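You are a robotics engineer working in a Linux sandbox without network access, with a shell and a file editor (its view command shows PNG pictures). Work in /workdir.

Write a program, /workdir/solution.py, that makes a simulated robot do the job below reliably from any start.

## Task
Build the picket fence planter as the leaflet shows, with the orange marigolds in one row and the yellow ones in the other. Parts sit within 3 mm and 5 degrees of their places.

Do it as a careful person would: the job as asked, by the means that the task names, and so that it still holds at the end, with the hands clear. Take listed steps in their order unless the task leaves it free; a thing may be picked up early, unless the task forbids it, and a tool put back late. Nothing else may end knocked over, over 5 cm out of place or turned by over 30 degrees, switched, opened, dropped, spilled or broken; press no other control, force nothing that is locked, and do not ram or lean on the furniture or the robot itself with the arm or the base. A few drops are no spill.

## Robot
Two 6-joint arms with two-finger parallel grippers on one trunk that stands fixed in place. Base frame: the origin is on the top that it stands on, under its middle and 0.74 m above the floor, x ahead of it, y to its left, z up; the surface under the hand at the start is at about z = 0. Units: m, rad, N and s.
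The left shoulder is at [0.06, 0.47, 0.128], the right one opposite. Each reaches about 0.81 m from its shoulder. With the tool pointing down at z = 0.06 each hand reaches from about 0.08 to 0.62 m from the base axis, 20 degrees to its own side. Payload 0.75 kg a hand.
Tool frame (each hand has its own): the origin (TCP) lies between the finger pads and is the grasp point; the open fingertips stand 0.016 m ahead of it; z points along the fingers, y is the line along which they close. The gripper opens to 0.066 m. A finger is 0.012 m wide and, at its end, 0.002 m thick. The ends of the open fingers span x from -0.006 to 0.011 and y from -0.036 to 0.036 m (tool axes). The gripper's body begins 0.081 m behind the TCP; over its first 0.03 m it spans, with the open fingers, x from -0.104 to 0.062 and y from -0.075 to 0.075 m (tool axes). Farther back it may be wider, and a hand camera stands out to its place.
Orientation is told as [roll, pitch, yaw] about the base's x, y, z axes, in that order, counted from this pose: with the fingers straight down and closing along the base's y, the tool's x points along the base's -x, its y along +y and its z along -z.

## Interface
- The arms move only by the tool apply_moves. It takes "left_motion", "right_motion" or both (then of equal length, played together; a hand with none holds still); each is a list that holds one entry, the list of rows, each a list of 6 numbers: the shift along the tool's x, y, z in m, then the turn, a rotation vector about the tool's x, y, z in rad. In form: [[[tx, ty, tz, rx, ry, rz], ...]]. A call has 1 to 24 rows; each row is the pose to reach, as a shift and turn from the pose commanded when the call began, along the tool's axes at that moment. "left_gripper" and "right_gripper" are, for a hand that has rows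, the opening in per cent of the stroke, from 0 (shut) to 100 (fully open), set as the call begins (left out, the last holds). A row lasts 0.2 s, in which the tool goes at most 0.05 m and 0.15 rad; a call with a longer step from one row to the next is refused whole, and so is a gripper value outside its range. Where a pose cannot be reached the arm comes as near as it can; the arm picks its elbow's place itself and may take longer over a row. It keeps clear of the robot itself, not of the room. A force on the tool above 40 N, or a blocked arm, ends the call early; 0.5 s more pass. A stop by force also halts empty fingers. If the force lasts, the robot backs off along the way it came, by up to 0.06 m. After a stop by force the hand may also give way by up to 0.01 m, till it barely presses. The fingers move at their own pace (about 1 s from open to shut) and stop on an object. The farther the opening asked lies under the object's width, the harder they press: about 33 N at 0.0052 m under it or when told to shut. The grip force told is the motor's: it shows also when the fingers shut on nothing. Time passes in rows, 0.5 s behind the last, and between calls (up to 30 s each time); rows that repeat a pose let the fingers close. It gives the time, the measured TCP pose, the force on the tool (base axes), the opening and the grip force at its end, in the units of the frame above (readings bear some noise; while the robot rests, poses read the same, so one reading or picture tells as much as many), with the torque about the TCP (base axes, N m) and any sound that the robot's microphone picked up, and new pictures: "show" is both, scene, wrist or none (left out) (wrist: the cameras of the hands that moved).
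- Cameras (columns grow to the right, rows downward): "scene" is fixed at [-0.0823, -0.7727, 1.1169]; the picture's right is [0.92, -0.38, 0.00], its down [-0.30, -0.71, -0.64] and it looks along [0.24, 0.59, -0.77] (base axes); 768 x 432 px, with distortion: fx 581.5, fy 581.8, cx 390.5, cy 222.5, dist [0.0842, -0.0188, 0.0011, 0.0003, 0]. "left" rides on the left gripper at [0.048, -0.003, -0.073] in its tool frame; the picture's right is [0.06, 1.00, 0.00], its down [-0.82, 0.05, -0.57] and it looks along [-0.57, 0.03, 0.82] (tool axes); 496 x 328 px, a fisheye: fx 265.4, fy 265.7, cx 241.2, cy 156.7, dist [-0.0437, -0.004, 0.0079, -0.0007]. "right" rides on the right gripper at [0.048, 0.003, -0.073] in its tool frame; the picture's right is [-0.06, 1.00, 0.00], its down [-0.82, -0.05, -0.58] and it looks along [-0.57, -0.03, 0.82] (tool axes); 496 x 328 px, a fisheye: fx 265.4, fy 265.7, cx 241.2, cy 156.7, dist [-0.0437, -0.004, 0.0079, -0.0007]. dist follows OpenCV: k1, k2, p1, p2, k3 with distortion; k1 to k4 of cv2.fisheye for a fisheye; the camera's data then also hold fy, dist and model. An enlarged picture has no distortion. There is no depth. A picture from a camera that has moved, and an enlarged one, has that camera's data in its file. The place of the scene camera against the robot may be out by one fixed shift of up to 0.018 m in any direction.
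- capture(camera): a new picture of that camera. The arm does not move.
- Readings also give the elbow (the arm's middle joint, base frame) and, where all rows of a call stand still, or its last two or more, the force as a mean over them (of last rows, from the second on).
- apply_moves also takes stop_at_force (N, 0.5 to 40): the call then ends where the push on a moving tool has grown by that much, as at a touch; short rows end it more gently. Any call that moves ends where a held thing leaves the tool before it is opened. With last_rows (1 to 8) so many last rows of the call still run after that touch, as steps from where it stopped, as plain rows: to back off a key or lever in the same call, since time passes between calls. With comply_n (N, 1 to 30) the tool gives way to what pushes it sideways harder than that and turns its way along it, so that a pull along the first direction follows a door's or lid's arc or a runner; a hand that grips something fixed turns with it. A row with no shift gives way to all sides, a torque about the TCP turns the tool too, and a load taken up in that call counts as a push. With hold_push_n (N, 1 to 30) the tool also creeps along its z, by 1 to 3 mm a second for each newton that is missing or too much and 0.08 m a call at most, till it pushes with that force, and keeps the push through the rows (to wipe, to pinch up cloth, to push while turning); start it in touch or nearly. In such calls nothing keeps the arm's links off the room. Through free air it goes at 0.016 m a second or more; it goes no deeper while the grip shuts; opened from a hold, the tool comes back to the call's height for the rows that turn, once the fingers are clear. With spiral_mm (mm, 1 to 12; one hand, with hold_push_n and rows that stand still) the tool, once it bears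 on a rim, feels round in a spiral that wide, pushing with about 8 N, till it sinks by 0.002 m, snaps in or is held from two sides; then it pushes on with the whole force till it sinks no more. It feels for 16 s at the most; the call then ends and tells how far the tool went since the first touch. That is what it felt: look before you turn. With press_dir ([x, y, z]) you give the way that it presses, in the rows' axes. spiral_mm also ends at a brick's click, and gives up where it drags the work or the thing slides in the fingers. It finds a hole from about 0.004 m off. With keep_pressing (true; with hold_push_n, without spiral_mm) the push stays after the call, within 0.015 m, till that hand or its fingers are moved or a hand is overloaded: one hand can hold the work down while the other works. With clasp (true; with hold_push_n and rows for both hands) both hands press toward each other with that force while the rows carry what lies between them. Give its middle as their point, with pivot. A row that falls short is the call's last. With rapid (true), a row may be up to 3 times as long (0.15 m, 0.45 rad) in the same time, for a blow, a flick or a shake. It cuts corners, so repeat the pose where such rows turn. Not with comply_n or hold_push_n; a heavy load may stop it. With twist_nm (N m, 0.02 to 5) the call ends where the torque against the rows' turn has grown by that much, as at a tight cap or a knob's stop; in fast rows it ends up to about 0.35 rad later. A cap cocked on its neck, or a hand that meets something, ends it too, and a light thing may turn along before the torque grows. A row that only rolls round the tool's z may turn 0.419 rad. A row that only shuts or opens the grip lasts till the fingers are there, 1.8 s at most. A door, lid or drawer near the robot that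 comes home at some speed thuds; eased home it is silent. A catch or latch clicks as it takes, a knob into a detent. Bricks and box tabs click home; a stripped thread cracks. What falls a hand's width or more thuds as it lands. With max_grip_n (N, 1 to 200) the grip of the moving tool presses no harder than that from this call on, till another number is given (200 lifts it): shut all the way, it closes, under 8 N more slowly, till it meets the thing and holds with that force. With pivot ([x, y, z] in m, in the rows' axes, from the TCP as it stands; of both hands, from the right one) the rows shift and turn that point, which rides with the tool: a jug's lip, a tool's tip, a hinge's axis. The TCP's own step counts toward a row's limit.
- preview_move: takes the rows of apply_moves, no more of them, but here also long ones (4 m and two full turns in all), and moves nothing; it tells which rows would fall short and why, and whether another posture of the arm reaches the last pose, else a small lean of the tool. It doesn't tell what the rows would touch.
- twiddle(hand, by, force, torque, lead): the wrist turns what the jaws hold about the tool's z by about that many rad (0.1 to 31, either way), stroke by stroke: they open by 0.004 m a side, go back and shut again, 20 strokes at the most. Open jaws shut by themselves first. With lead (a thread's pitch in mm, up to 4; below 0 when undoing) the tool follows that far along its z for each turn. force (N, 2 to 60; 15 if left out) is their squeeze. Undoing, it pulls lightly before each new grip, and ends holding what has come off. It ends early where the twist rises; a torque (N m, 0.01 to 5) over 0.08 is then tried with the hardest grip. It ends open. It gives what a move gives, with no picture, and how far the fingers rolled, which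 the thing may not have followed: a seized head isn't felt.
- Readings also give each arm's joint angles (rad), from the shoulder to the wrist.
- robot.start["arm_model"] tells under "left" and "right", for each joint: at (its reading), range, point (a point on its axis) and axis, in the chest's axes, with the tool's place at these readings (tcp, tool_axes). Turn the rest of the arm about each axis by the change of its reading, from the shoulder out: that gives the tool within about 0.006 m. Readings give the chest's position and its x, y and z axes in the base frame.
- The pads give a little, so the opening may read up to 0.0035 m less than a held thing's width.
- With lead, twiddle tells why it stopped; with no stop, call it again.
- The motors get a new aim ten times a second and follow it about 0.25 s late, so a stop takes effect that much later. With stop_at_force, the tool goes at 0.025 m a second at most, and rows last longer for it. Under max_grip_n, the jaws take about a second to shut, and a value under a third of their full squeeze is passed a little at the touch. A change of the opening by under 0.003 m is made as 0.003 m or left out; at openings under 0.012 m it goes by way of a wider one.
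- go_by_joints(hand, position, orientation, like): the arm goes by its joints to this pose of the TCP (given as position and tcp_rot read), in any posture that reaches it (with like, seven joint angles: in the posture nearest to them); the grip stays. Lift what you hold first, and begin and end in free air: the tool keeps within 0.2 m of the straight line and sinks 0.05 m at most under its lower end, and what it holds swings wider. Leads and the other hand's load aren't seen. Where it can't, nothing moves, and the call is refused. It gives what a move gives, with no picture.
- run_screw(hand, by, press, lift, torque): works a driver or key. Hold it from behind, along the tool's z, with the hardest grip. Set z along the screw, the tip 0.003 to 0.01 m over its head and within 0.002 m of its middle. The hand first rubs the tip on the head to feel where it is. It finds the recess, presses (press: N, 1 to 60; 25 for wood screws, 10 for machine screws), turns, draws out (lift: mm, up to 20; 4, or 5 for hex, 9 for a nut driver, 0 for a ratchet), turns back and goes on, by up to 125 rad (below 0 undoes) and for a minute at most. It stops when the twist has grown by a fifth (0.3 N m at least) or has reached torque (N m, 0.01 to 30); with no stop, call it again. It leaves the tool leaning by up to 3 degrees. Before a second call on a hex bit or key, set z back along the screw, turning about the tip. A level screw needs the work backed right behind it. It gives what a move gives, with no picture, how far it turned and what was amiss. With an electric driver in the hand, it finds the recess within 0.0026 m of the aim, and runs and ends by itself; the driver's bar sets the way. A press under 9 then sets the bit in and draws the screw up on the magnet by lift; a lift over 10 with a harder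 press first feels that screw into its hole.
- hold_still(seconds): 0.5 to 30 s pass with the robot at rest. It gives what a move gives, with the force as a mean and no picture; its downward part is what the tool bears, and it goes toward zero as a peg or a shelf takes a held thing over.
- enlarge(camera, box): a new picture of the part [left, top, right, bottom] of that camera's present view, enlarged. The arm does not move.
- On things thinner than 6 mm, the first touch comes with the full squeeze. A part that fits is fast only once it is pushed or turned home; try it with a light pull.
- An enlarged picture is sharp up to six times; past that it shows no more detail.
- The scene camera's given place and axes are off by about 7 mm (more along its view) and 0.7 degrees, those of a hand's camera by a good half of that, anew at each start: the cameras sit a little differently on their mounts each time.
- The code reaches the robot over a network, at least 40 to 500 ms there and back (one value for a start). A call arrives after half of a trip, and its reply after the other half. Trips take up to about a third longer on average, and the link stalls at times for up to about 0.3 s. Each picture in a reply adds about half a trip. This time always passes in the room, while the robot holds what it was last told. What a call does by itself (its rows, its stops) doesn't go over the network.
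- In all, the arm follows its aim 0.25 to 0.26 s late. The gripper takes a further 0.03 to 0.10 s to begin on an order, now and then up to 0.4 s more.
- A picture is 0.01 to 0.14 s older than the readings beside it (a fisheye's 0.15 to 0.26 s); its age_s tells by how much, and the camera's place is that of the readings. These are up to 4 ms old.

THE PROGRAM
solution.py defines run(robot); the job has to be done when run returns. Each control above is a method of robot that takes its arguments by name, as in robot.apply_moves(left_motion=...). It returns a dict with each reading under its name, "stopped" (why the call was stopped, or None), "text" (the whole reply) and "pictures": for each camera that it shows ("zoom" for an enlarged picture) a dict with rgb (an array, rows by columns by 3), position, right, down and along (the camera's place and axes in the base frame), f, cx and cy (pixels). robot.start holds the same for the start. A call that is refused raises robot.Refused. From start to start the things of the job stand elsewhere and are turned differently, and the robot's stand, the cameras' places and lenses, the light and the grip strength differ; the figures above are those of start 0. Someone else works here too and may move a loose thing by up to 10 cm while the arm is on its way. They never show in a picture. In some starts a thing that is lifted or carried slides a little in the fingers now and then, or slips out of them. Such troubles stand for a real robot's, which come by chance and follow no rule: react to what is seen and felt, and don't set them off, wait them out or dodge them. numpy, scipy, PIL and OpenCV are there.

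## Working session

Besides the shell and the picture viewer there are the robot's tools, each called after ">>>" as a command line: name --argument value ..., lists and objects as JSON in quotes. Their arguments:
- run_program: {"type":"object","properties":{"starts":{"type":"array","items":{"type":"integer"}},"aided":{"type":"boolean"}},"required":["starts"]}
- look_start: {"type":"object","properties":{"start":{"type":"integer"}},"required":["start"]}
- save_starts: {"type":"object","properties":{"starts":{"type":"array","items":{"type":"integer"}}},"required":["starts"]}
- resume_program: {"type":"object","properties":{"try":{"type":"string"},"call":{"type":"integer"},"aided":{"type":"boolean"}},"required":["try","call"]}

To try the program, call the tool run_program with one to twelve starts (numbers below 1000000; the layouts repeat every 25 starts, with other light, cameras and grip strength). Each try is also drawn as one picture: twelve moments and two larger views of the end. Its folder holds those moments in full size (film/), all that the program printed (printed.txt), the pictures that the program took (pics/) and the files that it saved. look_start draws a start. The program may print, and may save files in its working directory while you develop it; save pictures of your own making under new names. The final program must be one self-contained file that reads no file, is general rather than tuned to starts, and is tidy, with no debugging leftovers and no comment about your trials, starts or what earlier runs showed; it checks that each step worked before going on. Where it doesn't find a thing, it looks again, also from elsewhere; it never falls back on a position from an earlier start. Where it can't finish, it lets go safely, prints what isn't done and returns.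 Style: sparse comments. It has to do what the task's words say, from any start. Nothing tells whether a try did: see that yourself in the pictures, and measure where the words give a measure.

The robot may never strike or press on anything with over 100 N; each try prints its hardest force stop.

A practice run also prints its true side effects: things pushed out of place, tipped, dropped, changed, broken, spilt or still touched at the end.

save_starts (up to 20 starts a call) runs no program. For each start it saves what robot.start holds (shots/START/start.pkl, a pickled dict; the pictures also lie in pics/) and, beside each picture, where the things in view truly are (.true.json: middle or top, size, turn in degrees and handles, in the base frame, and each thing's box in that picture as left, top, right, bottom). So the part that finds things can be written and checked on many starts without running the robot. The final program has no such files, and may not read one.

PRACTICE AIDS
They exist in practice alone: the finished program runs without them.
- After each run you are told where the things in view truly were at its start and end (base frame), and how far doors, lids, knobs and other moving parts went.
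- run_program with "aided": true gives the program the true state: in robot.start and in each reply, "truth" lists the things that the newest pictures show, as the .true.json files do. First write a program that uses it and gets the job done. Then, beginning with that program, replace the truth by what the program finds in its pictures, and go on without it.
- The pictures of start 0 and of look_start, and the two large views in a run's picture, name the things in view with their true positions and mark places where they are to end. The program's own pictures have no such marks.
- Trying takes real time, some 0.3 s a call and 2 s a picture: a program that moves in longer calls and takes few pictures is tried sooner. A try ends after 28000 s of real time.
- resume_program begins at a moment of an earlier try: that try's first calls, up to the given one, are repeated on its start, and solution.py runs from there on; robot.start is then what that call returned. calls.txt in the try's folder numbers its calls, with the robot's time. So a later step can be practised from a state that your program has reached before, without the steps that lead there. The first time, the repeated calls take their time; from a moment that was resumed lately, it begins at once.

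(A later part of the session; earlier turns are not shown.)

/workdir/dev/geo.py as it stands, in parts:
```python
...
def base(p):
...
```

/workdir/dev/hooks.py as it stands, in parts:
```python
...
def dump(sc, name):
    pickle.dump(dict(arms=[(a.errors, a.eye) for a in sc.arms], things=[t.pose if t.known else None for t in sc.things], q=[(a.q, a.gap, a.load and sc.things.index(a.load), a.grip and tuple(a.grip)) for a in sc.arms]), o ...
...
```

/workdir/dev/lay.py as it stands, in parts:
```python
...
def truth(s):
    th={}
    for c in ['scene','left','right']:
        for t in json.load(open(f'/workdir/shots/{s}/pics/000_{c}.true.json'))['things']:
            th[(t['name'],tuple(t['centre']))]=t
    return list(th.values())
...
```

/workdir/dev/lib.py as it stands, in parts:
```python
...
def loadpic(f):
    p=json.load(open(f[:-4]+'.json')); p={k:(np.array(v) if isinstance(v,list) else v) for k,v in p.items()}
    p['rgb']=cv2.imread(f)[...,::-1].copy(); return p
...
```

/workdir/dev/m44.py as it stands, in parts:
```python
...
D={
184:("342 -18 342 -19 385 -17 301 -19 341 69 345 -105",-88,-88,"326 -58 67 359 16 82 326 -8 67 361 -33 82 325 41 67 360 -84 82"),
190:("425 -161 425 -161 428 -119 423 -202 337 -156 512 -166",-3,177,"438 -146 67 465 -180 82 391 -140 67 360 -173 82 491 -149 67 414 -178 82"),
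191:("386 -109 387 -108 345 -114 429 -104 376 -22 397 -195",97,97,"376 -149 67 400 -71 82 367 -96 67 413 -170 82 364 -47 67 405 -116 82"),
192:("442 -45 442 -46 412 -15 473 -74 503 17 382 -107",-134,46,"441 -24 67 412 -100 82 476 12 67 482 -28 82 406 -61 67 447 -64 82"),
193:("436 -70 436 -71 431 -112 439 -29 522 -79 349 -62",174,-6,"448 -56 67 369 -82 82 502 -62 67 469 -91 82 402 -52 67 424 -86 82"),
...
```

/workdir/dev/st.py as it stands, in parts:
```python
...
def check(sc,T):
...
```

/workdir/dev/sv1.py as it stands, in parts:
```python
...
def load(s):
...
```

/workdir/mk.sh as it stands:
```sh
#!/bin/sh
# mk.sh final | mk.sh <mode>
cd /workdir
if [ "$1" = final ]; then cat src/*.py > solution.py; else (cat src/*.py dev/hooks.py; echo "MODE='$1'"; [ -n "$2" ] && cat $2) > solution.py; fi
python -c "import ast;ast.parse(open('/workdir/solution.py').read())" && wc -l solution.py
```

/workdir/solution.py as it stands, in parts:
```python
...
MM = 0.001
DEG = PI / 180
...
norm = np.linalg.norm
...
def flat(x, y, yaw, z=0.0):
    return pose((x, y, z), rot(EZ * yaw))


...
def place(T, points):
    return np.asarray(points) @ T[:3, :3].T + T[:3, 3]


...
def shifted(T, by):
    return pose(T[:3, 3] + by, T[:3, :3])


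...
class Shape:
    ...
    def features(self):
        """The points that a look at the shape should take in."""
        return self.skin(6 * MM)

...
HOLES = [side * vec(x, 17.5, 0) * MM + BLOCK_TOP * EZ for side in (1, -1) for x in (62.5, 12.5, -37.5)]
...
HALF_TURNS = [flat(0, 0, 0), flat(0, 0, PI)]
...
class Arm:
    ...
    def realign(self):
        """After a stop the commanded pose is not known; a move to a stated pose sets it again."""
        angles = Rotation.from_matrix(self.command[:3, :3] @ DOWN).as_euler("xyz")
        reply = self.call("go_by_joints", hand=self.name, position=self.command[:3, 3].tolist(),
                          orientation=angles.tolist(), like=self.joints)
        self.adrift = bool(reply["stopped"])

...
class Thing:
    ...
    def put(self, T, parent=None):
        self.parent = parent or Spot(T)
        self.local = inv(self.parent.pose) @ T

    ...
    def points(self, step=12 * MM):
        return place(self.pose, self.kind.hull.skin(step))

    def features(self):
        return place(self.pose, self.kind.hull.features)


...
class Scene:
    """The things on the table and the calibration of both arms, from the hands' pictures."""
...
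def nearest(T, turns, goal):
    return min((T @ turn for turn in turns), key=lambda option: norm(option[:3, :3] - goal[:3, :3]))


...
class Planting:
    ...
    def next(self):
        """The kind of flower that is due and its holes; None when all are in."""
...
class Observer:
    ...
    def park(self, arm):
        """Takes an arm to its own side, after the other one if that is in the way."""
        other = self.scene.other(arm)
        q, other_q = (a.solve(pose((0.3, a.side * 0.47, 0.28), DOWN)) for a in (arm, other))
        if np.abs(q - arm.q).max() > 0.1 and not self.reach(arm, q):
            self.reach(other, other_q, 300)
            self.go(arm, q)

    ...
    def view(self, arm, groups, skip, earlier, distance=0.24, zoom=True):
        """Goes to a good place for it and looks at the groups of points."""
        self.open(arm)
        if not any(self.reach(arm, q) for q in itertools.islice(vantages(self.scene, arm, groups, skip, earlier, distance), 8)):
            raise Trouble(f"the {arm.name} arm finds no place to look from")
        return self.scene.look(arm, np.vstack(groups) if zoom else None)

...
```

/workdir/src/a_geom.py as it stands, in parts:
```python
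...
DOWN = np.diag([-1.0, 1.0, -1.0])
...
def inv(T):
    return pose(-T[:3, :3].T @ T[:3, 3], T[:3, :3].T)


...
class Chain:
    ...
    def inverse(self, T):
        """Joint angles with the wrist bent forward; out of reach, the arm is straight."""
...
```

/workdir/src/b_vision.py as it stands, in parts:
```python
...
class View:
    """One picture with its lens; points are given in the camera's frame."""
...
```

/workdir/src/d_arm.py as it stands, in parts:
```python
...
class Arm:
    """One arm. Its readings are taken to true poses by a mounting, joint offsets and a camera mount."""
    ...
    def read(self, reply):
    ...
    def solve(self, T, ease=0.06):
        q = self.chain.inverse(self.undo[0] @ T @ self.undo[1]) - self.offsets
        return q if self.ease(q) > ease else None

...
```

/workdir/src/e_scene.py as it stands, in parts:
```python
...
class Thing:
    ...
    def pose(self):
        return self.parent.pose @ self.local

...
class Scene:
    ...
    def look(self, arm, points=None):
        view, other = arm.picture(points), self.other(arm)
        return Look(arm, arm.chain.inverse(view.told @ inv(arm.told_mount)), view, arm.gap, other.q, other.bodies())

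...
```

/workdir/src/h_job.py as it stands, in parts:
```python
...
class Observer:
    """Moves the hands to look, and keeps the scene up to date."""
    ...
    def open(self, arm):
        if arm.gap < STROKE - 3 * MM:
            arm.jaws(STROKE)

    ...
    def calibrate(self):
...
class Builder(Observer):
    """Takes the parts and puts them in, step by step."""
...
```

View /workdir/runs/044_start184/film.png

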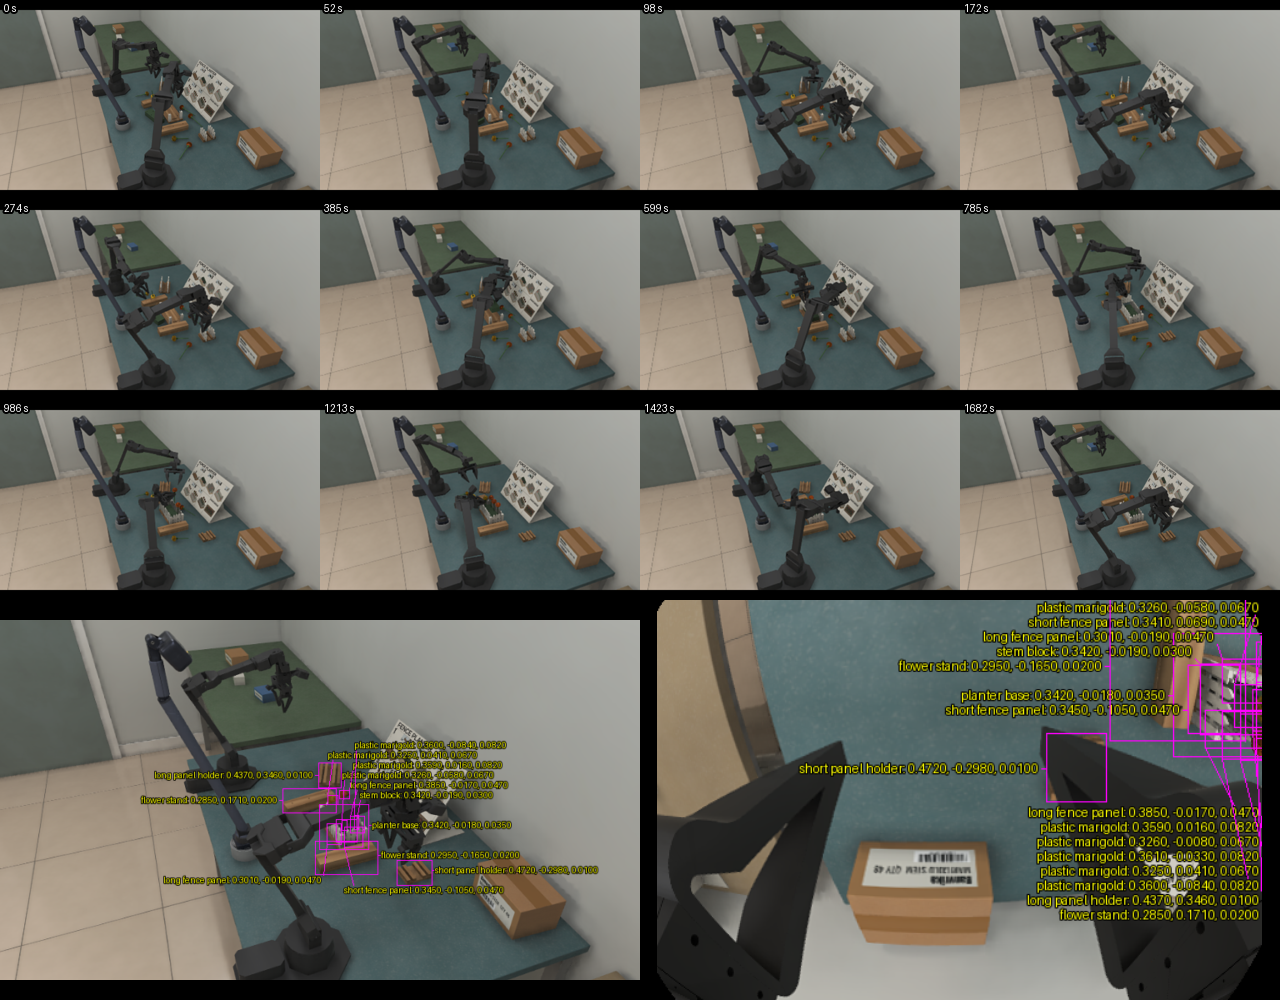

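View /workdir/runs/044_start193/film.png

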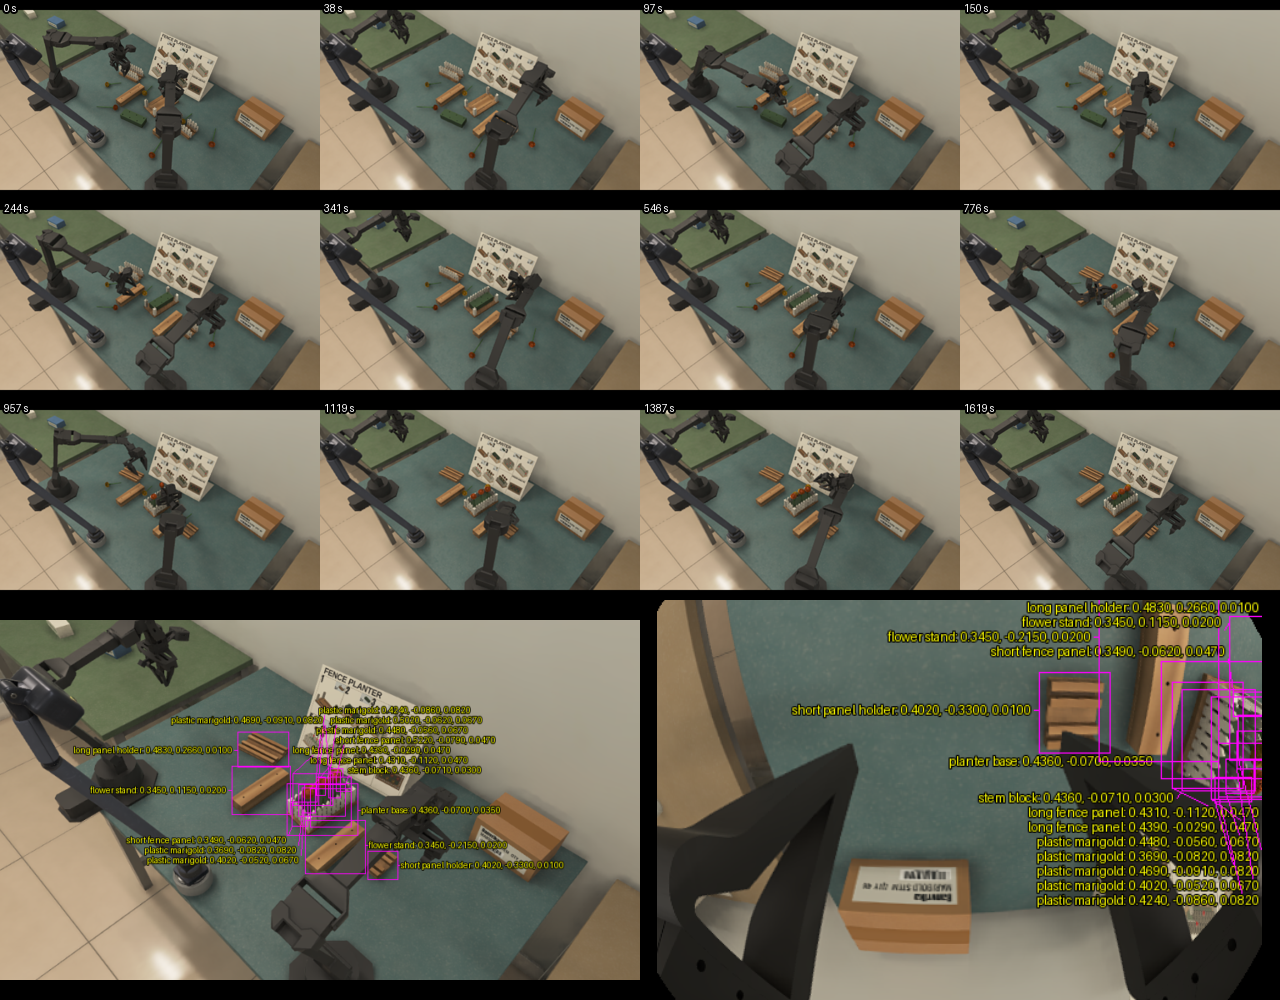

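```bash
cd /workdir; cat dev/endfit.py; cat dev/mkx.py; cat dev/pv.py; python - <<'EOF'
import json,glob
f=glob.glob('/workdir/shots/0/pics/*scene*.true.json')+glob.glob('/workdir/shots/0/*scene*.true.json');print(f);print(open(f[0]).read()[:900])
EOF
ls runs/044_start184 runs/044_start184/film; tail -n 5 runs/044_start192/calls.txt; ls -la --time-style=full-iso runs/040_start160 runs/039_start177 | head -30
```

```text
"""Measures the finished planter from the last pictures of a try."""
from lib import *
SEATS=[(LONG,flat(0,y*MM,0,PLATE)) for y in (42,-42)]+[(SHORT,flat(x*MM,0,PI/2,PLATE)) for x in (87,-87)]
WHOLE=Shape([s/MM for s in BASE.shape.solids]+[place(T,s)/MM for k,T in SEATS for s in k.shape.solids])
EYE=pose((.0454,0,-.073),rot(rotvec(np.column_stack([(0,1,0),(-.82,0,-.572),(-.572,0,.82)]))))
def measure(d,row,n=slice(-4,None),show=None):
    p,yb,yk,f=row;P=np.array(p.split(),float).reshape(-1,2)*MM;F=np.array(f.split(),float).reshape(-1,3)*MM
    B=flat(*P[[0,2,3,4,5]].mean(0),yk*DEG);K=pose(PLATE*EZ);fl=[]
    for c in place(inv(B),F):
        k=ORANGE if c[2]>.075 else YELLOW;h=min(range(6),key=lambda i:norm((HOLES[i]-c)[:2]))
        piv=HOLES[h]*(1,1,0)+(PLATE+.018)*EZ;ax=unit(c-piv);fl.append([k,h,pose(piv-.018*ax,swing(EZ,ax))])
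    cast=View(loadpic(d+'/pics/000_left.png')).table_colour()
    files=sorted(glob.glob(d+'/pics/*_zoom.png'),key=lambda f:int(os.path.basename(f).split('_')[0]))[n]
    def sight(v,cam,skip):
        bl=[(fingers_shape(66),cam@inv(EYE),4*MM)]+[(k.hull,T,.8*MM) for i,(k,h,T) in enumerate(fl) if i not in skip]
        if 'p' not in skip: bl+=[(k.hull,T,.8*MM) for k,T in SEATS]
        if 'b' not in skip: bl+=[(BASE.hull,pose(),.8*MM)]
        if 'k' not in skip: bl+=[(BLOCK.hull,K,.8*MM)]
        return Sight(v,cam,bl)
    V=[];sh=[]
    for fn in files:
        v=View(loadpic(fn),cast);c0=inv(B)@v.told;best=None
        for t in range(40):
            cam=c0@twist(rng.normal(size=6)*vec(.004,.004,.004,.035,.035,.03)*(t>0))
            for sp,re in((vec(.003,.003,.005,.025,.025,.025),16*MM),(vec(.002,.002,.002,.008,.008,.008),5*MM)):
                g=fit_edges([sight(v,cam,['p','b'])],WHOLE,pose(),sp,re,cam);cam=inv(g.pose)@cam
            for _ in range(3):
                g=fit_edges([sight(v,cam,['b'])],BASE.shape,pose(),(3*MM,.02),0);cam=inv(g.pose)@cam
            if best is None or g.share>best[0]: best=(g.share,cam)
            if best[0]>.62 and t>0 or best[0]>.5 and t>8: break
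        sh.append(best[0])
        if best[0]>.45: V.append((v,best[1]))
    for _ in range(3):
        g=fit_edges([sight(v,c,['k']) for v,c in V],BLOCK.shape,K,vec(MM,MM,.1*MM,.001,.001,.01),0);K=g.pose
    out=[]
    for it in range(3):
        out=[]
        for i,(k,h,T) in enumerate(fl):
            q=fit_edges([sight(v,c,[i]) for v,c in V],k.shape,T,vec(.7*MM,.7*MM,MM,.02,.02,1e-4),0 if it else 4*MM,pose(.018*EZ));fl[i][2]=q.pose
            mid=place(q.pose,(k.shape.heart+.0135)/2*EZ)
            out.append(dict(o=k is ORANGE,h=h,blk=(place(inv(K),mid)-HOLES[h])[:2]/MM,base=(mid-HOLES[h])[:2]/MM,slope=q.pose[:2,2]/DEG,
                            piv=(place(inv(K)@q.pose,.018*EZ)-HOLES[h])[:2]/MM,truth=(place(inv(B),F[i])-HOLES[h])[:2]/MM,share=q.share))
    if show: mont([draw(sight(v,c,[*range(6),'b','k']),[(k.shape,T) for k,h,T in fl]+[(BASE.shape,pose()),(BLOCK.shape,K)],r=8) for v,c in V],2,show,1.3)
    return out,sh,untwist(K)*1000,g.share
if __name__=='__main__':
    D=__import__('m'+str(int(sys.argv[1]))).D
    for s in map(int,sys.argv[2:]):
        d='/workdir/runs/%s_start%d'%(sys.argv[1],s);r=measure(d,D[s],slice(-8,None),show='/tmp/ef%d.png'%s);pickle.dump(r,open('/tmp/ef%d.pkl'%s,'wb'))
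        print(s,'base shares',np.round(r[1],2),'block',r[2][[0,1,5]].round(1),'%.2f'%r[3])
        for o in sorted(r[0],key=lambda o:-o['o']):
            print('   ','OY'[not o['o']],o['h'],'vs block',o['blk'].round(1),'%.2f'%norm(o['blk']),' vs base %.2f'%norm(o['base']),' tilt',o['slope'].round(1),'%.1f'%norm(o['slope']),' pivot',o['piv'].round(1),' minus truth',(o['base']-o['truth']).round(1),'%.2f'%o['share'],flush=True)
import base64,sys
# mkx.py RUN_startN : dev/x9.py resumes at the start of finish()
d='/workdir/runs/'+sys.argv[1]
b=base64.b64encode(open(d+'/end.pkl','rb').read()).decode()
open('/workdir/dev/x9.py','w').write(open('/workdir/dev/x3.py').read()+"""
import base64
_BLOB="%s"
def run(robot):
    robot.start['pictures']={c:robot.capture(camera=c)['pictures'][c] for c in ('left','right')}
    b=Builder(Rec(robot));sc=b.scene;S=pickle.loads(base64.b64decode(_BLOB));b.calibrated=True
    Scene.adjust=lambda *a:None
    for a,(e,eye) in zip(sc.arms,S['arms']): a.eye=eye;a.calibrate(e)
    for t,T in zip(sc.things,S['things']):
        if T is not None: t.put(T)
    for a in sc.arms: a.command=a.reading;a.realign()
    try: b.advance()
    except Exception: print(traceback.format_exc()[-500:])
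    b.leave()
"""%b)
print([l.split()[1] for l in open(d+'/dbg.txt') if 'SEATED yellow' in l][-1])
import sys,glob,cv2,os
from mont import mont
d,t0,t1=sys.argv[1],float(sys.argv[2]),float(sys.argv[3]);S=int(sys.argv[4]) if len(sys.argv)>4 else 300
d='/workdir/runs/'+d
C=[l.split() for l in open(d+'/calls.txt')];C=[c for c in C if c[3] in('enlarge','capture')]
P=sorted((f for f in glob.glob(d+'/pics/*.png') if not os.path.basename(f).startswith('000')),key=lambda f:int(os.path.basename(f).split('_')[0]))
print(len(C),len(P));I=[]
for c,f in zip(C,P):
    if t0<=float(c[1])<=t1:
        i=cv2.imread(f);i=cv2.resize(i,(S,int(S*i.shape[0]/i.shape[1])),interpolation=cv2.INTER_AREA);cv2.putText(i,'c%s %ss'%(c[0],c[1]),(3,14),0,.45,(0,255,255),1);I.append(i)
mont(I,1500//S,'/workdir/pics/pv.png')
['/workdir/shots/0/pics/000_scene.true.json']
{"time_s": 0.0, "things": [{"name": "planter base", "centre": [0.284, -0.042, 0.035], "size": [0.2, 0.11, 0.07], "yaw": -86.0, "tilt": 0, "foot_top_z": [0.0, 0.07], "box": [386, 198, 432, 260]}, {"name": "stem block", "centre": [0.423, -0.112, 0.018], "size": [0.15, 0.056, 0.036], "yaw": -125.0, "tilt": 0, "foot_top_z": [0.0, 0.036], "box": [475, 220, 508, 284]}, {"name": "long fence panel", "centre": [0.17, 0.284, 0.043], "size": [0.167, 0.007, 0.07], "yaw": -78.0, "tilt": 0, "foot_top_z": [0.008, 0.078], "box": [317, 138, 352, 191]}, {"name": "long fence panel", "centre": [0.225, 0.295, 0.043], "size": [0.167, 0.007, 0.07], "yaw": -78.0, "tilt": 0, "foot_top_z": [0.008, 0.078], "box": [335, 130, 370, 182]}, {"name": "short fence panel", "centre": [0.302, -0.362, 0.043], "size": [0.077, 0.007, 0.07], "yaw": -99.0, "tilt": 0, "foot_top_z": [0.008, 0.078], "box": [491, 334, 510, 380]}, {"
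runs/044_start184:
calls.txt
film
film.png
pics
printed.txt
solution.py

runs/044_start184/film:
00_0s.png
01_52s.png
02_98s.png
03_172s.png
04_274s.png
05_385s.png
06_599s.png
07_785s.png
08_986s.png
09_1213s.png
10_1423s.png
11_1682s.png
1180 2020.8 s enlarge
1181 2023.9 s apply_moves
1182 2024.0 s enlarge
1183 2030.8 s apply_moves
1184 2032.5 s apply_moves
runs/039_start177:
total 1376
drwxr-xr-x   4 agent agent    4096 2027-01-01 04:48:27.527296745 +0000 .
drwxr-xr-x 196 agent agent    4096 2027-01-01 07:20:15.951578368 +0000 ..
-rw-r--r--   1 agent agent   19238 1970-01-01 00:00:00.000000000 +0000 calls.txt
drwxr-xr-x   2 agent agent    4096 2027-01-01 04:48:27.439296743 +0000 film
-rw-r--r--   1 agent agent 1261434 1970-01-01 00:00:00.000000000 +0000 film.png
drwxr-xr-x   2 agent agent   12288 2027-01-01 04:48:01.793798520 +0000 pics
-rw-r--r--   1 agent agent       0 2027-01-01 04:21:20.117437664 +0000 printed.txt
-rw-r--r--   1 agent agent  101255 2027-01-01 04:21:19.796364672 +0000 solution.py

runs/040_start160:
total 9824
drwxr-xr-x   4 agent agent    4096 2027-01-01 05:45:49.075403154 +0000 .
drwxr-xr-x 196 agent agent    4096 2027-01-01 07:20:15.951578368 +0000 ..
-rw-r--r--   1 agent agent   22636 1970-01-01 00:00:00.000000000 +0000 calls.txt
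-rw-r--r--   1 agent agent    9949 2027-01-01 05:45:28.051402504 +0000 dbg.txt
drwxr-xr-x   2 agent agent    4096 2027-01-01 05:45:49.063403154 +0000 film
-rw-r--r--   1 agent agent 1359182 1970-01-01 00:00:00.000000000 +0000 film.png
-rw-r--r--   1 agent agent  226763 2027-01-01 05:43:11.965643255 +0000 fit001.jpg
-rw-r--r--   1 agent agent  226459 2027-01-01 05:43:12.323060566 +0000 fit002.jpg
-rw-r--r--   1 agent agent  226501 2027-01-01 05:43:12.670074427 +0000 fit003.jpg
-rw-r--r--   1 agent agent   57684 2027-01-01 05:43:20.780786199 +0000 fit004.jpg
-rw-r--r--   1 agent agent   53536 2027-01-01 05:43:24.791735672 +0000 fit005.jpg
-rw-r--r--   1 agent agent   54291 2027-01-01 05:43:25.897601299 +0000 fit006.jpg
-rw-r--r--   1 agent agent   54966 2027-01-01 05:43:26.835355906 +0000 fit007.jpg
-rw-r--r--   1 agent agent   54748 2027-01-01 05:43:27.780171398 +0000 fit008.jpg
-rw-r--r--   1 agent agent   55714 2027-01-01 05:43:30.615956842 +0000 fit009.jpg
-rw-r--r--   1 agent agent   55196 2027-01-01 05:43:34.107496438 +0000 fit010.jpg
-rw-r--r--   1 agent agent   55328 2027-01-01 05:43:36.091875842 +0000 fit011.jpg
```

```bash
cd /workdir && grep -A6 -E "^(192|198|200) " /tmp/ef_a.txt /tmp/ef_b.txt | cut -d: -f2- | cut -c1-150 | sed 's/.*txt-//' ; cat dev/hooks.py | head -90; grep -n "def vantages" -A32 src/f_motion.py; grep -n "class Fake" -A10 dev/sv1.py; ls runs/043_start184 runs/044_start192 runs/044_start192/pics | head -40
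```

```text
192 base shares [0.74 0.69 0.72 0.61 0.62 0.75 0.75 0.61] block [-0.5 -0.2  9.6] 0.78
    O 3 vs block [3.1 1. ] 3.25  vs base 2.76  tilt [3.2 0.5] 3.3  pivot [0.2 0.6]  minus truth [ 1.1 -0.9] 0.71
    O 5 vs block [2.9 0. ] 2.87  vs base 2.55  tilt [3.5 0.8] 3.5  pivot [-0.2 -0.7]  minus truth [ 0.4 -0.6] 0.68
    O 4 vs block [2.7 0.2] 2.71  vs base 2.39  tilt [3.  0.1] 3.0  pivot [0.  0.1]  minus truth [ 0.5 -1. ] 0.71
    Y 1 vs block [ 1.9 -2.1] 2.82  vs base 2.54  tilt [ 2.9 -2.9] 4.1  pivot [ 0.1 -0.2]  minus truth [-0.2 -0.2] 0.71
    Y 0 vs block [ 2.1 -1.6] 2.65  vs base 1.92  tilt [ 3.  -3.4] 4.5  pivot [0.2 0.6]  minus truth [-0.2  1. ] 0.71
    Y 2 vs block [ 2.  -2.2] 3.03  vs base 3.19  tilt [ 3.1 -3.1] 4.4  pivot [ 0.1 -0.2]  minus truth [ 0.8 -0.3] 0.74
--
198 base shares [0.76 0.75 0.66 0.68 0.65 0.66 0.59 0.66] block [  0.6  -0.3 -13. ] 0.60
    O 5 vs block [3.1 1. ] 3.24  vs base 3.49  tilt [3.2 0. ] 3.2  pivot [0.2 0.9]  minus truth [-0.2 -0.6] 0.70
    O 4 vs block [1.8 1.4] 2.29  vs base 2.55  tilt [1.2 0.5] 1.3  pivot [0.8 0.9]  minus truth [-0.4  0.3] 0.59
    O 3 vs block [ 2.8 -0.4] 2.86  vs base 3.22  tilt [3.6 0.2] 3.6  pivot [-0.5 -0.7]  minus truth [-0.5  0.9] 0.63
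    Y 1 vs block [-1.6 -1.7] 2.34  vs base 2.25  tilt [-2.9 -2.4] 3.7  pivot [ 0.2 -0.1]  minus truth [ 0.7 -0.8] 0.65
    Y 0 vs block [-0.9 -1.7] 1.92  vs base 2.78  tilt [ 0.6 -3.5] 3.6  pivot [-1.3  0.6]  minus truth [-0.7 -1.3] 0.65
    Y 2 vs block [ 2.  -1.5] 2.56  vs base 3.17  tilt [ 3.2 -2.8] 4.3  pivot [-0.   0.3]  minus truth [0.3 0.6] 0.64
--
200 base shares [0.7  0.72 0.76 0.7  0.62 0.72 0.79 0.56] block [  0.    0.6 -10. ] 0.72
    O 5 vs block [2.5 0.9] 2.71  vs base 2.64  tilt [ 3.1 -0. ] 3.1  pivot [-0.3  1. ]  minus truth [-0.3 -0.6] 0.67
    O 4 vs block [2.6 0.5] 2.62  vs base 2.70  tilt [ 2.9 -0.3] 3.0  pivot [-0.1  0.8]  minus truth [-0.2 -0.2] 0.71
    O 3 vs block [2.8 0.9] 2.97  vs base 3.42  tilt [3.4 0.2] 3.4  pivot [-0.2  0.8]  minus truth [-0.9  1.2] 0.73
    Y 0 vs block [-1.9 -1.8] 2.56  vs base 2.45  tilt [-3.2 -2.6] 4.1  pivot [ 0.2 -0. ]  minus truth [-0.1 -0.5] 0.68
    Y 2 vs block [1.  1.6] 1.83  vs base 2.78  tilt [0.5 3.1] 3.2  pivot [ 0.6 -0.4]  minus truth [-0.3  0.7] 0.70
    Y 1 vs block [ 2.  -1.6] 2.59  vs base 2.48  tilt [ 3.  -2.4] 3.9  pivot [ 0.  -0.1]  minus truth [-0.2 -0.3] 0.71


# ================================================================ development hooks
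import pickle, time, traceback, sys
np.set_printoptions(precision=2, suppress=True, linewidth=200)
_LOG = open('dbg.txt', 'w'); _S = dict(t=0, n=0, pic=0, b=None)
def dbg(*a):
    print('%4.0f c%d' % (_S['t'], _S['n']), *a, file=_LOG, flush=True)
class Rec:
    def __init__(s, robot):
        s.r = robot; s.start = robot.start; s.Refused = robot.Refused; s.f = open('log.pkl', 'wb'); s.put('start', {}, robot.start)
    def put(s, n, k, r):
        r = dict(r); r.pop('text', None); r['pictures'] = {c: {a: b for a, b in p.items() if a != 'rgb'} for c, p in r.get('pictures', {}).items()}
        pickle.dump((n, k, r), s.f); s.f.flush()
    def __getattr__(s, n):
        def f(**k):
            r = getattr(s.r, n)(**k); _S['n'] += 1; _S['t'] = r.get('t', _S['t'])
            snd = [l for l in r.get('text', '').splitlines() if any(w in l.lower() for w in ('sound', 'heard', 'leant', 'out of reach', 'touch', 'slip', 'slid'))]
            if snd or r.get('stopped'): dbg('!!', r.get('stopped'), snd)
            s.put(n, k, r); return r
        return f
def _draw(s, items):
    im = np.ascontiguousarray(s.view.smooth[..., ::-1].astype(np.uint8))
    for k, (sh, T) in enumerate(items):
        for p in edge_frames(s, sh, T)[0]:
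            cv2.circle(im, tuple(int(round(c)) for c in p * 16), 8, [(0, 0, 255), (0, 255, 255)][k % 2], -1, cv2.LINE_AA, 4)
    return im
_NAMES = {k.shape: k.name for k in globals().values() if isinstance(k, Kind)}
_fit = fit_edges
def fit_edges(sights, shape, guess, spread, reach=6 * MM, *kw):
    f = _fit(sights, shape, guess, spread, reach, *kw); who = sys._getframe(1).f_code.co_name; tag = ''
    _S.setdefault('fits', []).append(f)
    if who == 'landmark' and not reach:
        if f.share < .5: tag = _save(sights, shape, f.pose)
        dbg('  mark', _NAMES.get(shape, '?'), 'sh %.2f n %d' % (f.share, f.count), (untwist(inv(_S['g']) @ f.pose) * 1000).round(1), tag)
    if who == 'find_fingers': dbg('  fingers %.2f' % f.share)
    _S['g'] = guess
    return f
def _save(sights, shape, T):
    _S['pic'] += 1; tag = 'fit%03d.jpg' % _S['pic']; ims = [_draw(s, [(shape, T)]) for s in sights]
    cv2.imwrite(tag, np.hstack([np.pad(i, ((0, 496 - min(496, i.shape[0])), (0, 0), (0, 0)))[:496] for i in ims])); return tag
_RF = open('refits.pkl', 'wb'); _vi = View.__init__
def _v(s, *a): _vi(s, *a); s.id = _S['n']
View.__init__ = _v
_refit = Observer.refit
def refit(s, part, sights, *a, **k):
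    pickle.dump(dict(n=_S['n'], who=sys._getframe(1).f_code.co_name, kind=part.kind.name, pose=part.pose, a=a, k=k, S=[(x.view.id, x.view.cast, x.camera, [(b.planes, T, g) for b, T, g in x.blockers]) for x in sights]), _RF); _RF.flush()
    _S['fits'] = []; r = _refit(s, part, sights, *a, **k); F = _S['fits']; b = next(f for f in F if f.pose is _S['g'])
    dbg('  ' + sys._getframe(1).f_code.co_name, part.kind.name, 'OK' if r is not None else 'BAD', 'sh %.2f n %d last %.2f/%d tries %d' % (b.share, b.count, F[-1].share, F[-1].count, len(F) - 1), (untwist(inv(part.pose) @ b.pose) * 1000).round(1), _save(sights, part.kind.shape.gripped if part.parent in s.scene.arms else part.kind.shape, b.pose))
    return r
Observer.refit = refit
def _spy(cls, name, before=None, after=None):
    old = getattr(cls, name)
    def new(*a, **k):
        if before: dbg(name, before(*a, **k))
        t = time.process_time(); r = old(*a, **k)
        if after: dbg(name, '->', after(r, *a), 'cpu %.1f' % (time.process_time() - t))
        return r
    new.__name__ = name; setattr(cls, name, new)
def _g(g): return 'tip%s z%s x%s w%.0f' % ((place(g.pose, FINGERTIP * EZ) * 1000).round(), g.pose[:3, 2].round(2), g.pose[:3, 0].round(1), g.width * 1000)
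_spy(Planner, 'pick', after=lambda r, *a: r and '%s %s cost %.2f %s at %s' % (r.arm.name, r.part.kind.name, r.cost, _g(r.grip), (r.part.pose[:3, 3] * 1000).round()))
_spy(Builder, 'insert', before=lambda s, a, p: '%s cost %.2f stop %.0f at %s' % (a.name, p.cost, p.stop * 1000, (p.local[:3, 3] * 1000).round()))
_spy(Builder, 'hand_over', before=lambda s, a, m: '%s cost %.2f %s' % (a.name, m.cost, _g(m.grip)))
_spy(Observer, 'check', after=lambda r, s, w, p, *a: 'SEATED ' + (p[0][0].kind.name if len(p) == 1 else 'ALL'))
_spy(Builder, 'set_down', after=lambda r, *a: '')
_spy(Observer, 'search', before=lambda s: [t.kind.name for t in s.scene.things if not t.known])
_spy(Arm, 'jaws', after=lambda r, a, *x: '%s gap %.1f' % (a.name, a.gap * 1000))
def _f(r, s, t, *x): return '%s sh %s %s' % (t.kind.name, np.sort([f.share for f in _S.pop('fits', [])[-12:]])[::-1][:3], ((t.pose[:3, 3] * 1000).round(), t.pose[:3, 2]) if t.known else None)
def _c0(f):
    def g(*a): _S['fits'] = []; return f(*a)
    return g
for _n in ('find', 'find_fallen'): setattr(Survey, _n, _c0(getattr(Survey, _n))); _spy(Survey, _n, after=_f)
Survey.find_flowers = _c0(Survey.find_flowers); _spy(Survey, 'find_flowers', after=lambda r, *a: np.array([f.share for f in _S['fits']]))
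_steer = Arm.steer
def steer(a, T, *x, **k):
    _steer(a, T, *x, **k); P = place(a.load.local, [(0, 0, 0)]) if a.load else [FINGERTIP * EZ]
    dbg('     steer', sys._getframe(1).f_code.co_name, 'z %.1f' % (place(T, P)[0, 2] * 1000), (a.miss(T, P)[0] * 1000).round(1), (a.trim * 1000).round(), (a.windup[1:3] * 1000).round(), (a.friction[:, 1:3].T.ravel() * 1000).round())
Arm.steer = steer
_tr = Trouble.__init__
def _ti(s, *a):
    dbg('TROUBLE', *a, [f.name for f in traceback.extract_stack()[-6:-1] if f.name not in ('new', 'steer')]); _tr(s, *a)
    if _S['b']: dump(_S['b'].scene, 'tr%d.pkl' % _S['n'])
Trouble.__init__ = _ti
def dump(sc, name):
    pickle.dump(dict(arms=[(a.errors, a.eye) for a in sc.arms], things=[t.pose if t.known else None for t in sc.things], q=[(a.q, a.gap, a.load and sc.things.index(a.load), a.grip and tuple(a.grip)) for a in sc.arms]), open(name, 'wb'))
_cal = Builder.calibrate
def _c(s):
    _S['b'] = s; _cal(s); dump(s.scene, 'state.pkl')
    dbg('trust', np.sort(s.scene.adjust())[:12], len(s.scene.marks))
    for a in s.scene.arms: dbg(a.name, (a.errors * 1000).round(1))
104:def vantages(scene, arm, groups, skip, earlier, distance):
105-    """Postures that have each group of points in sight, at an angle to the earlier looks; best first."""
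106-    groups = [group[::1 + len(group) // 50] for group in groups]
107-    points, room = np.vstack(groups), Room(scene, arm)
108-    weights = np.concatenate([np.full(len(group), weight / len(group)) for group, weight in zip(groups, (3, 2))])
109-    target, radius = (points.min(axis=0) + points.max(axis=0)) / 2, 0.4 * norm(np.ptp(points, axis=0))
110-    blockers = [(shape, T, 3 * MM) for shape, T, *_ in scene.blockers(skip) + scene.other(arm).bodies()]
111-    before = [unit((look.arm.tool(look.q) @ look.arm.eye)[:3, 3] - target) for look in earlier]
112-    extents, axes = np.linalg.eigh(np.cov(groups[0].T) + MM ** 2 * np.eye(3))
113-    options = []
114-    for yaw, rise, stretch in itertools.product(np.arange(24) * PI / 12, np.arange(20, 86, 13) * DEG, (0.8, 1, 1.25, 1.6)):
115-        out = heading(yaw) * np.cos(rise) + EZ * np.sin(rise)
116-        eye = target + out * distance * stretch
117-        postures = (arm.solve(gaze(arm, eye, target, radius, roll, aside), 0.12)
118-                    for roll, aside in ((0, 0), (0.7, 0), (-0.7, 0), (0, 0.4), (0, -0.4), (1.5, 0), (-1.5, 0)))
119-        q = next((q for q in postures if q is not None), None) if norm(eye - arm.chain.shoulder) < 0.73 else None
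120-        if q is not None:
121-            tool = arm.tool(q)
122-            seen = in_sight(Sight(arm.lens, tool @ arm.eye, [(fingers_shape(66), tool, MM)] + blockers), points)
123-            fresh = min([np.arccos(np.clip(out @ b, -1, 1)) for b in before] + [1.0])
124-            along = (out @ axes) ** 2
125-            broadside = np.sqrt(1 - along @ extents / extents.sum()) + 2 * min(np.sqrt(along @ (extents[0] / extents)), 0.5)
126-            merit = weights @ seen + 1.5 * fresh + broadside - abs(np.log(stretch)) - 0.05 * norm(q - arm.q)
127-            options.append((merit + rng.normal() * 0.05, q))
128-    options.sort(key=lambda option: -option[0])
129-    return (q for _, q in options if room.posture(q) > 25 * MM)
3:class Fake:
4-    def __init__(s,d):
5-        s.log=loadlog(d);s.start=s.log[0][2]
6-        for h in('left','right'): s.start['pictures'][h]=loadpic(f'{d}/pics/000_{h}.png')
7-def load(s):
8-    d=f'/workdir/runs/009_start{s}';R=Fake(d);sc=Scene(R);Z=sorted(glob.glob(d+'/pics/*_zoom.png'));k=0;looks=[]
9-    F={h:sorted(glob.glob(f'{d}/pics/*_{h}.png'))[1:] for h in('left','right')}
10-    for n,a,r in R.log[1:]:
11-        if 't' in r:
12-            for A in sc.arms: A.read(r)
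13-        if n=='enlarge':
runs/043_start184:
calls.txt
dbg.txt
end.pkl
film
film.png
log.pkl
pics
printed.txt
refits.pkl
solution.py
state.pkl

runs/044_start192:
calls.txt
film
film.png
pics
printed.txt
solution.py

runs/044_start192/pics:
000_left.json
000_left.png
000_right.json
000_right.png
000_scene.json
000_scene.png
004_zoom.json
004_zoom.png
005_zoom.json
005_zoom.png
007_left.json
007_left.png
009_left.json
009_left.png
012_left.json
012_left.png
014_left.json
014_left.png
```

>>> save_starts --starts '[190,191,192,193,194,195,196,197,198,199,200,184]'

```text
shots/190: start.pkl, pics/000_scene.true.json, pics/000_right.true.json, pics/000_left.true.json
shots/191: start.pkl, pics/000_scene.true.json, pics/000_right.true.json, pics/000_left.true.json
shots/192: start.pkl, pics/000_scene.true.json, pics/000_right.true.json, pics/000_left.true.json
shots/193: start.pkl, pics/000_scene.true.json, pics/000_right.true.json, pics/000_left.true.json
shots/194: start.pkl, pics/000_scene.true.json, pics/000_right.true.json, pics/000_left.true.json
shots/195: start.pkl, pics/000_scene.true.json, pics/000_right.true.json, pics/000_left.true.json
shots/196: start.pkl, pics/000_scene.true.json, pics/000_right.true.json, pics/000_left.true.json
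shots/197: start.pkl, pics/000_scene.true.json, pics/000_right.true.json, pics/000_left.true.json
shots/198: start.pkl, pics/000_scene.true.json, pics/000_right.true.json, pics/000_left.true.json
shots/199: start.pkl, pics/000_scene.true.json, pics/000_right.true.json, pics/000_left.true.json
shots/200: start.pkl, pics/000_scene.true.json, pics/000_right.true.json, pics/000_left.true.json
shots/184: start.pkl, pics/000_scene.true.json, pics/000_right.true.json, pics/000_left.true.json
```

```bash
cd /workdir/dev && cat > recal.py <<'EOF'
"""Replays a try's calibration from its pictures."""
from st import *
class Saved:
    def __init__(s,n): s.start=pickle.load(open('/workdir/shots/%d/start.pkl'%n,'rb'))
def recal(run,n):
    d='/workdir/runs/%s_start%d'%(run,n);b=Builder(Saved(n));sc=b.scene
    F=[f for f in sorted(glob.glob(d+'/pics/*.png'),key=lambda f:int(os.path.basename(f).split('_')[0])) if '/000_' not in f]
    home={a:a.solve(pose((.3,a.side*.47,.28),DOWN)) for a in sc.arms}
    def picture(a,points=None):
        v=View(loadpic(F.pop(0)),a.cast);a.q=a.chain.inverse(v.told@inv(a.told_mount));return v
    Arm.picture=picture
    Observer.park=lambda s,a:setattr(a,'q',home[a])
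    Observer.reach=lambda s,a,q,e=0:True
    Observer.view=lambda s,a,*x,**k:sc.look(a)
    def overview(s,a,stray):
        o=[]
        while a.name in F[0]: o.append(sc.look(a))
        a.q=home[a];return o
    Observer.overview=overview
    for _ in range(2):
        try: b.calibrate();break
        except Trouble as t: print('TROUBLE',t)
    return b,F,d
if __name__=='__main__':
    run=sys.argv[1]
    for n in map(int,sys.argv[2:]):
        b,F,d=recal(run,n);sc=b.scene;last=open(d+'/calls.txt').read().split('\n')[-2].split()
        print(n,last[:2],check(sc,truth(n%25)),'worst',[np.abs(a.errors/Arm.SPREAD).max().round(1) for a in sc.arms],flush=True)
        pickle.dump(dict(n=n,t=float(last[1]),arms=[(a.errors,a.eye,a.cast) for a in sc.arms],things=[t.pose if t.known else None for t in sc.things]),open('/tmp/recal%d.pkl'%n,'wb'))
EOF
(timeout 500 python recal.py 044 190 191 192 193 194 195 > /tmp/a.txt 2>&1 & timeout 500 python recal.py 044 196 197 198 199 200 184 > /tmp/b.txt 2>&1; wait); cat /tmp/a.txt /tmp/b.txt; tail -n 25 hooks.py
```

```text
190 ['928', '1530.1'] st1 pl1 lo1 sh0 fl0 fl0 lo1 lo1 sh1 sh1 or2 or5 or1 ye3 ye4 ye3 worst [np.float64(0.6), np.float64(2.0)]
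191 ['882', '1480.0'] st1 pl1 lo1 sh1 fl0 fl0 lo1 lo0 sh0 sh0 or3 or1 or3 ye2 ye2 ye2 worst [np.float64(0.9), np.float64(1.0)]
192 ['1184', '2032.5'] st1 pl1 lo1 sh1 fl1 fl0 lo1 lo0 sh1 sh0 or2 or2 or2 ye2 ye2 ye1 worst [np.float64(0.8), np.float64(1.1)]
193 ['953', '1618.7'] st0 pl1 lo0 sh0 fl0 fl0 lo0 lo0 sh0 sh0 or1 or4 or2 ye1 ye3 ye1 worst [np.float64(1.3), np.float64(0.5)]
194 ['937', '1813.4'] st0 pl0 lo1 sh1 fl0 fl0 lo1 lo1 sh0 sh0 or2 or2 or1 ye3 ye3 ye2 worst [np.float64(1.0), np.float64(0.6)]
195 ['846', '1350.9'] st1 pl1 lo0 sh0 fl1 fl1 lo0 lo0 sh0 sh0 or0 or2 or2 ye2 ye3 ye2 worst [np.float64(0.8), np.float64(1.8)]
196 ['995', '1881.4'] st0 pl1 lo1 sh0 fl1 fl0 lo0 lo0 sh0 sh0 or1 or3 or3 ye3 ye3 ye1 worst [np.float64(0.5), np.float64(0.7)]
197 ['934', '1718.6'] st1 pl1 lo0 sh0 fl0 fl0 lo1 lo0 sh0 sh0 or2 or3 or3 ye6 ye2 ye2 worst [np.float64(0.7), np.float64(1.0)]
198 ['878', '1614.4'] st0 pl1 lo0 sh1 fl1 fl0 lo0 lo1 sh0 sh1 or1 or2 or3 ye1 ye2 ye1 worst [np.float64(0.8), np.float64(1.1)]
199 ['918', '1588.5'] st1 le1 pl0 lo0 fl1 fl0 lo1 lo0 sh0 sh1 or1 or4 or4 ye2 ye3 ye3 worst [np.float64(0.8), np.float64(0.6)]
200 ['857', '1513.4'] st0 le1 pl0 lo0 fl1 fl0 lo1 lo0 sh1 sh0 or1 or4 or1 ye3 ye2 ye2 worst [np.float64(0.9), np.float64(0.6)]
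184 ['1009', '1682.5'] st1 pl0 lo0 sh1 fl0 fl0 lo1 lo1 sh1 sh1 or2 or2 or3 ye1 ye3 ye2 worst [np.float64(1.6), np.float64(1.9)]
def steer(a, T, *x, **k):
    _steer(a, T, *x, **k); P = place(a.load.local, [(0, 0, 0)]) if a.load else [FINGERTIP * EZ]
    dbg('     steer', sys._getframe(1).f_code.co_name, 'z %.1f' % (place(T, P)[0, 2] * 1000), (a.miss(T, P)[0] * 1000).round(1), (a.trim * 1000).round(), (a.windup[1:3] * 1000).round(), (a.friction[:, 1:3].T.ravel() * 1000).round())
Arm.steer = steer
_tr = Trouble.__init__
def _ti(s, *a):
    dbg('TROUBLE', *a, [f.name for f in traceback.extract_stack()[-6:-1] if f.name not in ('new', 'steer')]); _tr(s, *a)
    if _S['b']: dump(_S['b'].scene, 'tr%d.pkl' % _S['n'])
Trouble.__init__ = _ti
def dump(sc, name):
    pickle.dump(dict(arms=[(a.errors, a.eye) for a in sc.arms], things=[t.pose if t.known else None for t in sc.things], q=[(a.q, a.gap, a.load and sc.things.index(a.load), a.grip and tuple(a.grip)) for a in sc.arms]), open(name, 'wb'))
_cal = Builder.calibrate
def _c(s):
    _S['b'] = s; _cal(s); dump(s.scene, 'state.pkl')
    dbg('trust', np.sort(s.scene.adjust())[:12], len(s.scene.marks))
    for a in s.scene.arms: dbg(a.name, (a.errors * 1000).round(1))
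    if MODE == 'survey': raise KeyboardInterrupt
Builder.calibrate = _c
_run = run
def run(robot):
    try: _run(Rec(robot))
    except KeyboardInterrupt: pass
    except Exception: dbg(traceback.format_exc()); print(traceback.format_exc()[-600:])
    if _S['b']: dump(_S['b'].scene, 'end.pkl')
    dbg('cpu', time.process_time())
```

```bash
cd /workdir/dev && cat > mkm.py <<'EOF'
"""Builds a look-only program that photographs a finished planter from all round."""
from st import *
import base64
from m44 import D
S=[]
for n in range(190,201):
    r=pickle.load(open('/tmp/recal%d.pkl'%n,'rb'));p,yb,yk,f=D[n];P=np.array(p.split(),float).reshape(-1,2)*MM
    t0=next(u for u in truth(n%25) if u['name']=='planter base')['centre']
    B=shifted(r['things'][2],np.r_[P[0]-t0[:2],0]);B=nearest(B,HALF_TURNS,flat(0,0,yk*DEG));r['things'][2]=B
    F=place(inv(flat(*P[0],yk*DEG)),np.array(f.split(),float).reshape(-1,3)*MM)
    r['holes']=[min(range(6),key=lambda i:norm((HOLES[i]-c)[:2])) for c in sorted(F,key=lambda c:-c[2])];S.append(r)
open('/workdir/dev/x9.py','w').write('''
import base64, pickle
_BLOB="%s"
def run(robot):
    S=min(pickle.loads(base64.b64decode(_BLOB)),key=lambda r:abs(r['t']-robot.start['t']));assert abs(S['t']-robot.start['t'])<1.5,robot.start['t']
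    robot.start['pictures']={c:robot.capture(camera=c)['pictures'][c] for c in ('left','right')}
    b=Builder(robot);sc=b.scene
    Scene.adjust=lambda *a:None
    for a,(e,eye,cast) in zip(sc.arms,S['arms']): a.eye,a.cast=eye,cast;a.calibrate(e)
    for t,T in zip(sc.things,S['things']):
        if T is not None: t.put(T)
    for t,s in zip([sc.block,*sc.panels],[s for k,ss in b.steps for s in ss]): t.put(sc.base.pose@s.local,sc.base)
    for t,h in zip(sc.flowers,S['holes']): t.put(sc.block.pose@b.planting.seats[h].local,sc.block)
    for a in sc.arms: a.command=a.reading;a.realign()
    looks=[];groups=[np.vstack([f.features() for f in sc.flowers[:3]]),sc.base.points(20*MM)]
    for a in sc.arms:
        for k in range(8):
            try: looks.append(b.view(a,groups,[*sc.flowers[:3],sc.base],looks,0.25))
            except Trouble as t: print(t)
        b.park(a)
    print('start',S['n'],len(looks),'views')
'''%base64.b64encode(pickle.dumps(S)).decode())
EOF
python mkm.py && cd .. && cat src/*.py dev/x9.py > solution.py
```

```text
(no output)
```

>>> resume_program --try "044_start198" --call 878

```text
start 198: the program ran to its end; ended at 1701 s after 41 calls; force stops 0; side effects: none; picture: runs/046_start198/film.png
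truly, at the start (base frame, m): planter base middle [0.438, -0.046, 0.035], turned 179.0 degrees; stem block middle [0.215, -0.068, 0.018], turned -21.0 degrees; long fence panel middle [0.403, 0.334, 0.043], turned -51.0 degrees; long fence panel middle [0.446, 0.369, 0.043], turned -51.0 degrees; short fence panel middle [0.234, -0.269, 0.043], turned -97.0 degrees; short fence panel middle [0.29, -0.276, 0.043], turned -97.0 degrees; plastic marigold middle [0.279, 0.062, 0.011], turned -60.0 degrees; plastic marigold middle [0.184, 0.274, 0.011], turned -129.0 degrees; plastic marigold middle [0.251, 0.17, 0.051], turned 56.0 degrees; plastic marigold middle [0.442, -0.189, 0.01], turned -172.0 degrees; plastic marigold middle [0.435, -0.258, 0.011], turned -10.0 degrees; plastic marigold middle [0.435, -0.406, 0.011], turned -44.0 degrees; flower stand middle [0.306, 0.172, 0.02], turned -3.0 degrees; flower stand middle [0.295, -0.165, 0.02], turned 0.0 degrees; long panel holder middle [0.425, 0.351, 0.01], turned -51.0 degrees; short panel holder middle [0.262, -0.272, 0.01], turned -97.0 degrees
truly, at the end (base frame, m): planter base middle [0.443, -0.042, 0.035], turned 179.0 degrees; stem block middle [0.443, -0.042, 0.03], turned -2.0 degrees; long fence panel middle [0.441, -0.083, 0.047], turned 179.0 degrees; long fence panel middle [0.443, 0.0, 0.047], turned -1.0 degrees; short fence panel middle [0.356, -0.04, 0.047], turned -91.0 degrees; short fence panel middle [0.529, -0.044, 0.047], turned -91.0 degrees; plastic marigold middle [0.454, -0.026, 0.067], turned -31.0 degrees; plastic marigold middle [0.483, -0.06, 0.082], turned -17.0 degrees; plastic marigold middle [0.506, -0.028, 0.067], turned -73.0 degrees; plastic marigold middle [0.432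, -0.058, 0.082], turned 103.0 degrees; plastic marigold middle [0.408, -0.025, 0.067], turned 50.0 degrees; plastic marigold middle [0.383, -0.058, 0.082], turned 88.0 degrees; long panel holder middle [0.425, 0.352, 0.01], turned -51.0 degrees; short panel holder middle [0.266, -0.273, 0.01], turned -98.0 degrees; flower stand middle [0.306, 0.172, 0.02], turned -3.0 degrees; flower stand middle [0.295, -0.165, 0.02], turned 0.0 degrees
start 198 16 views
```

```bash
ls /workdir/runs | tail -2
```

```text
044_start200
046_start198
```

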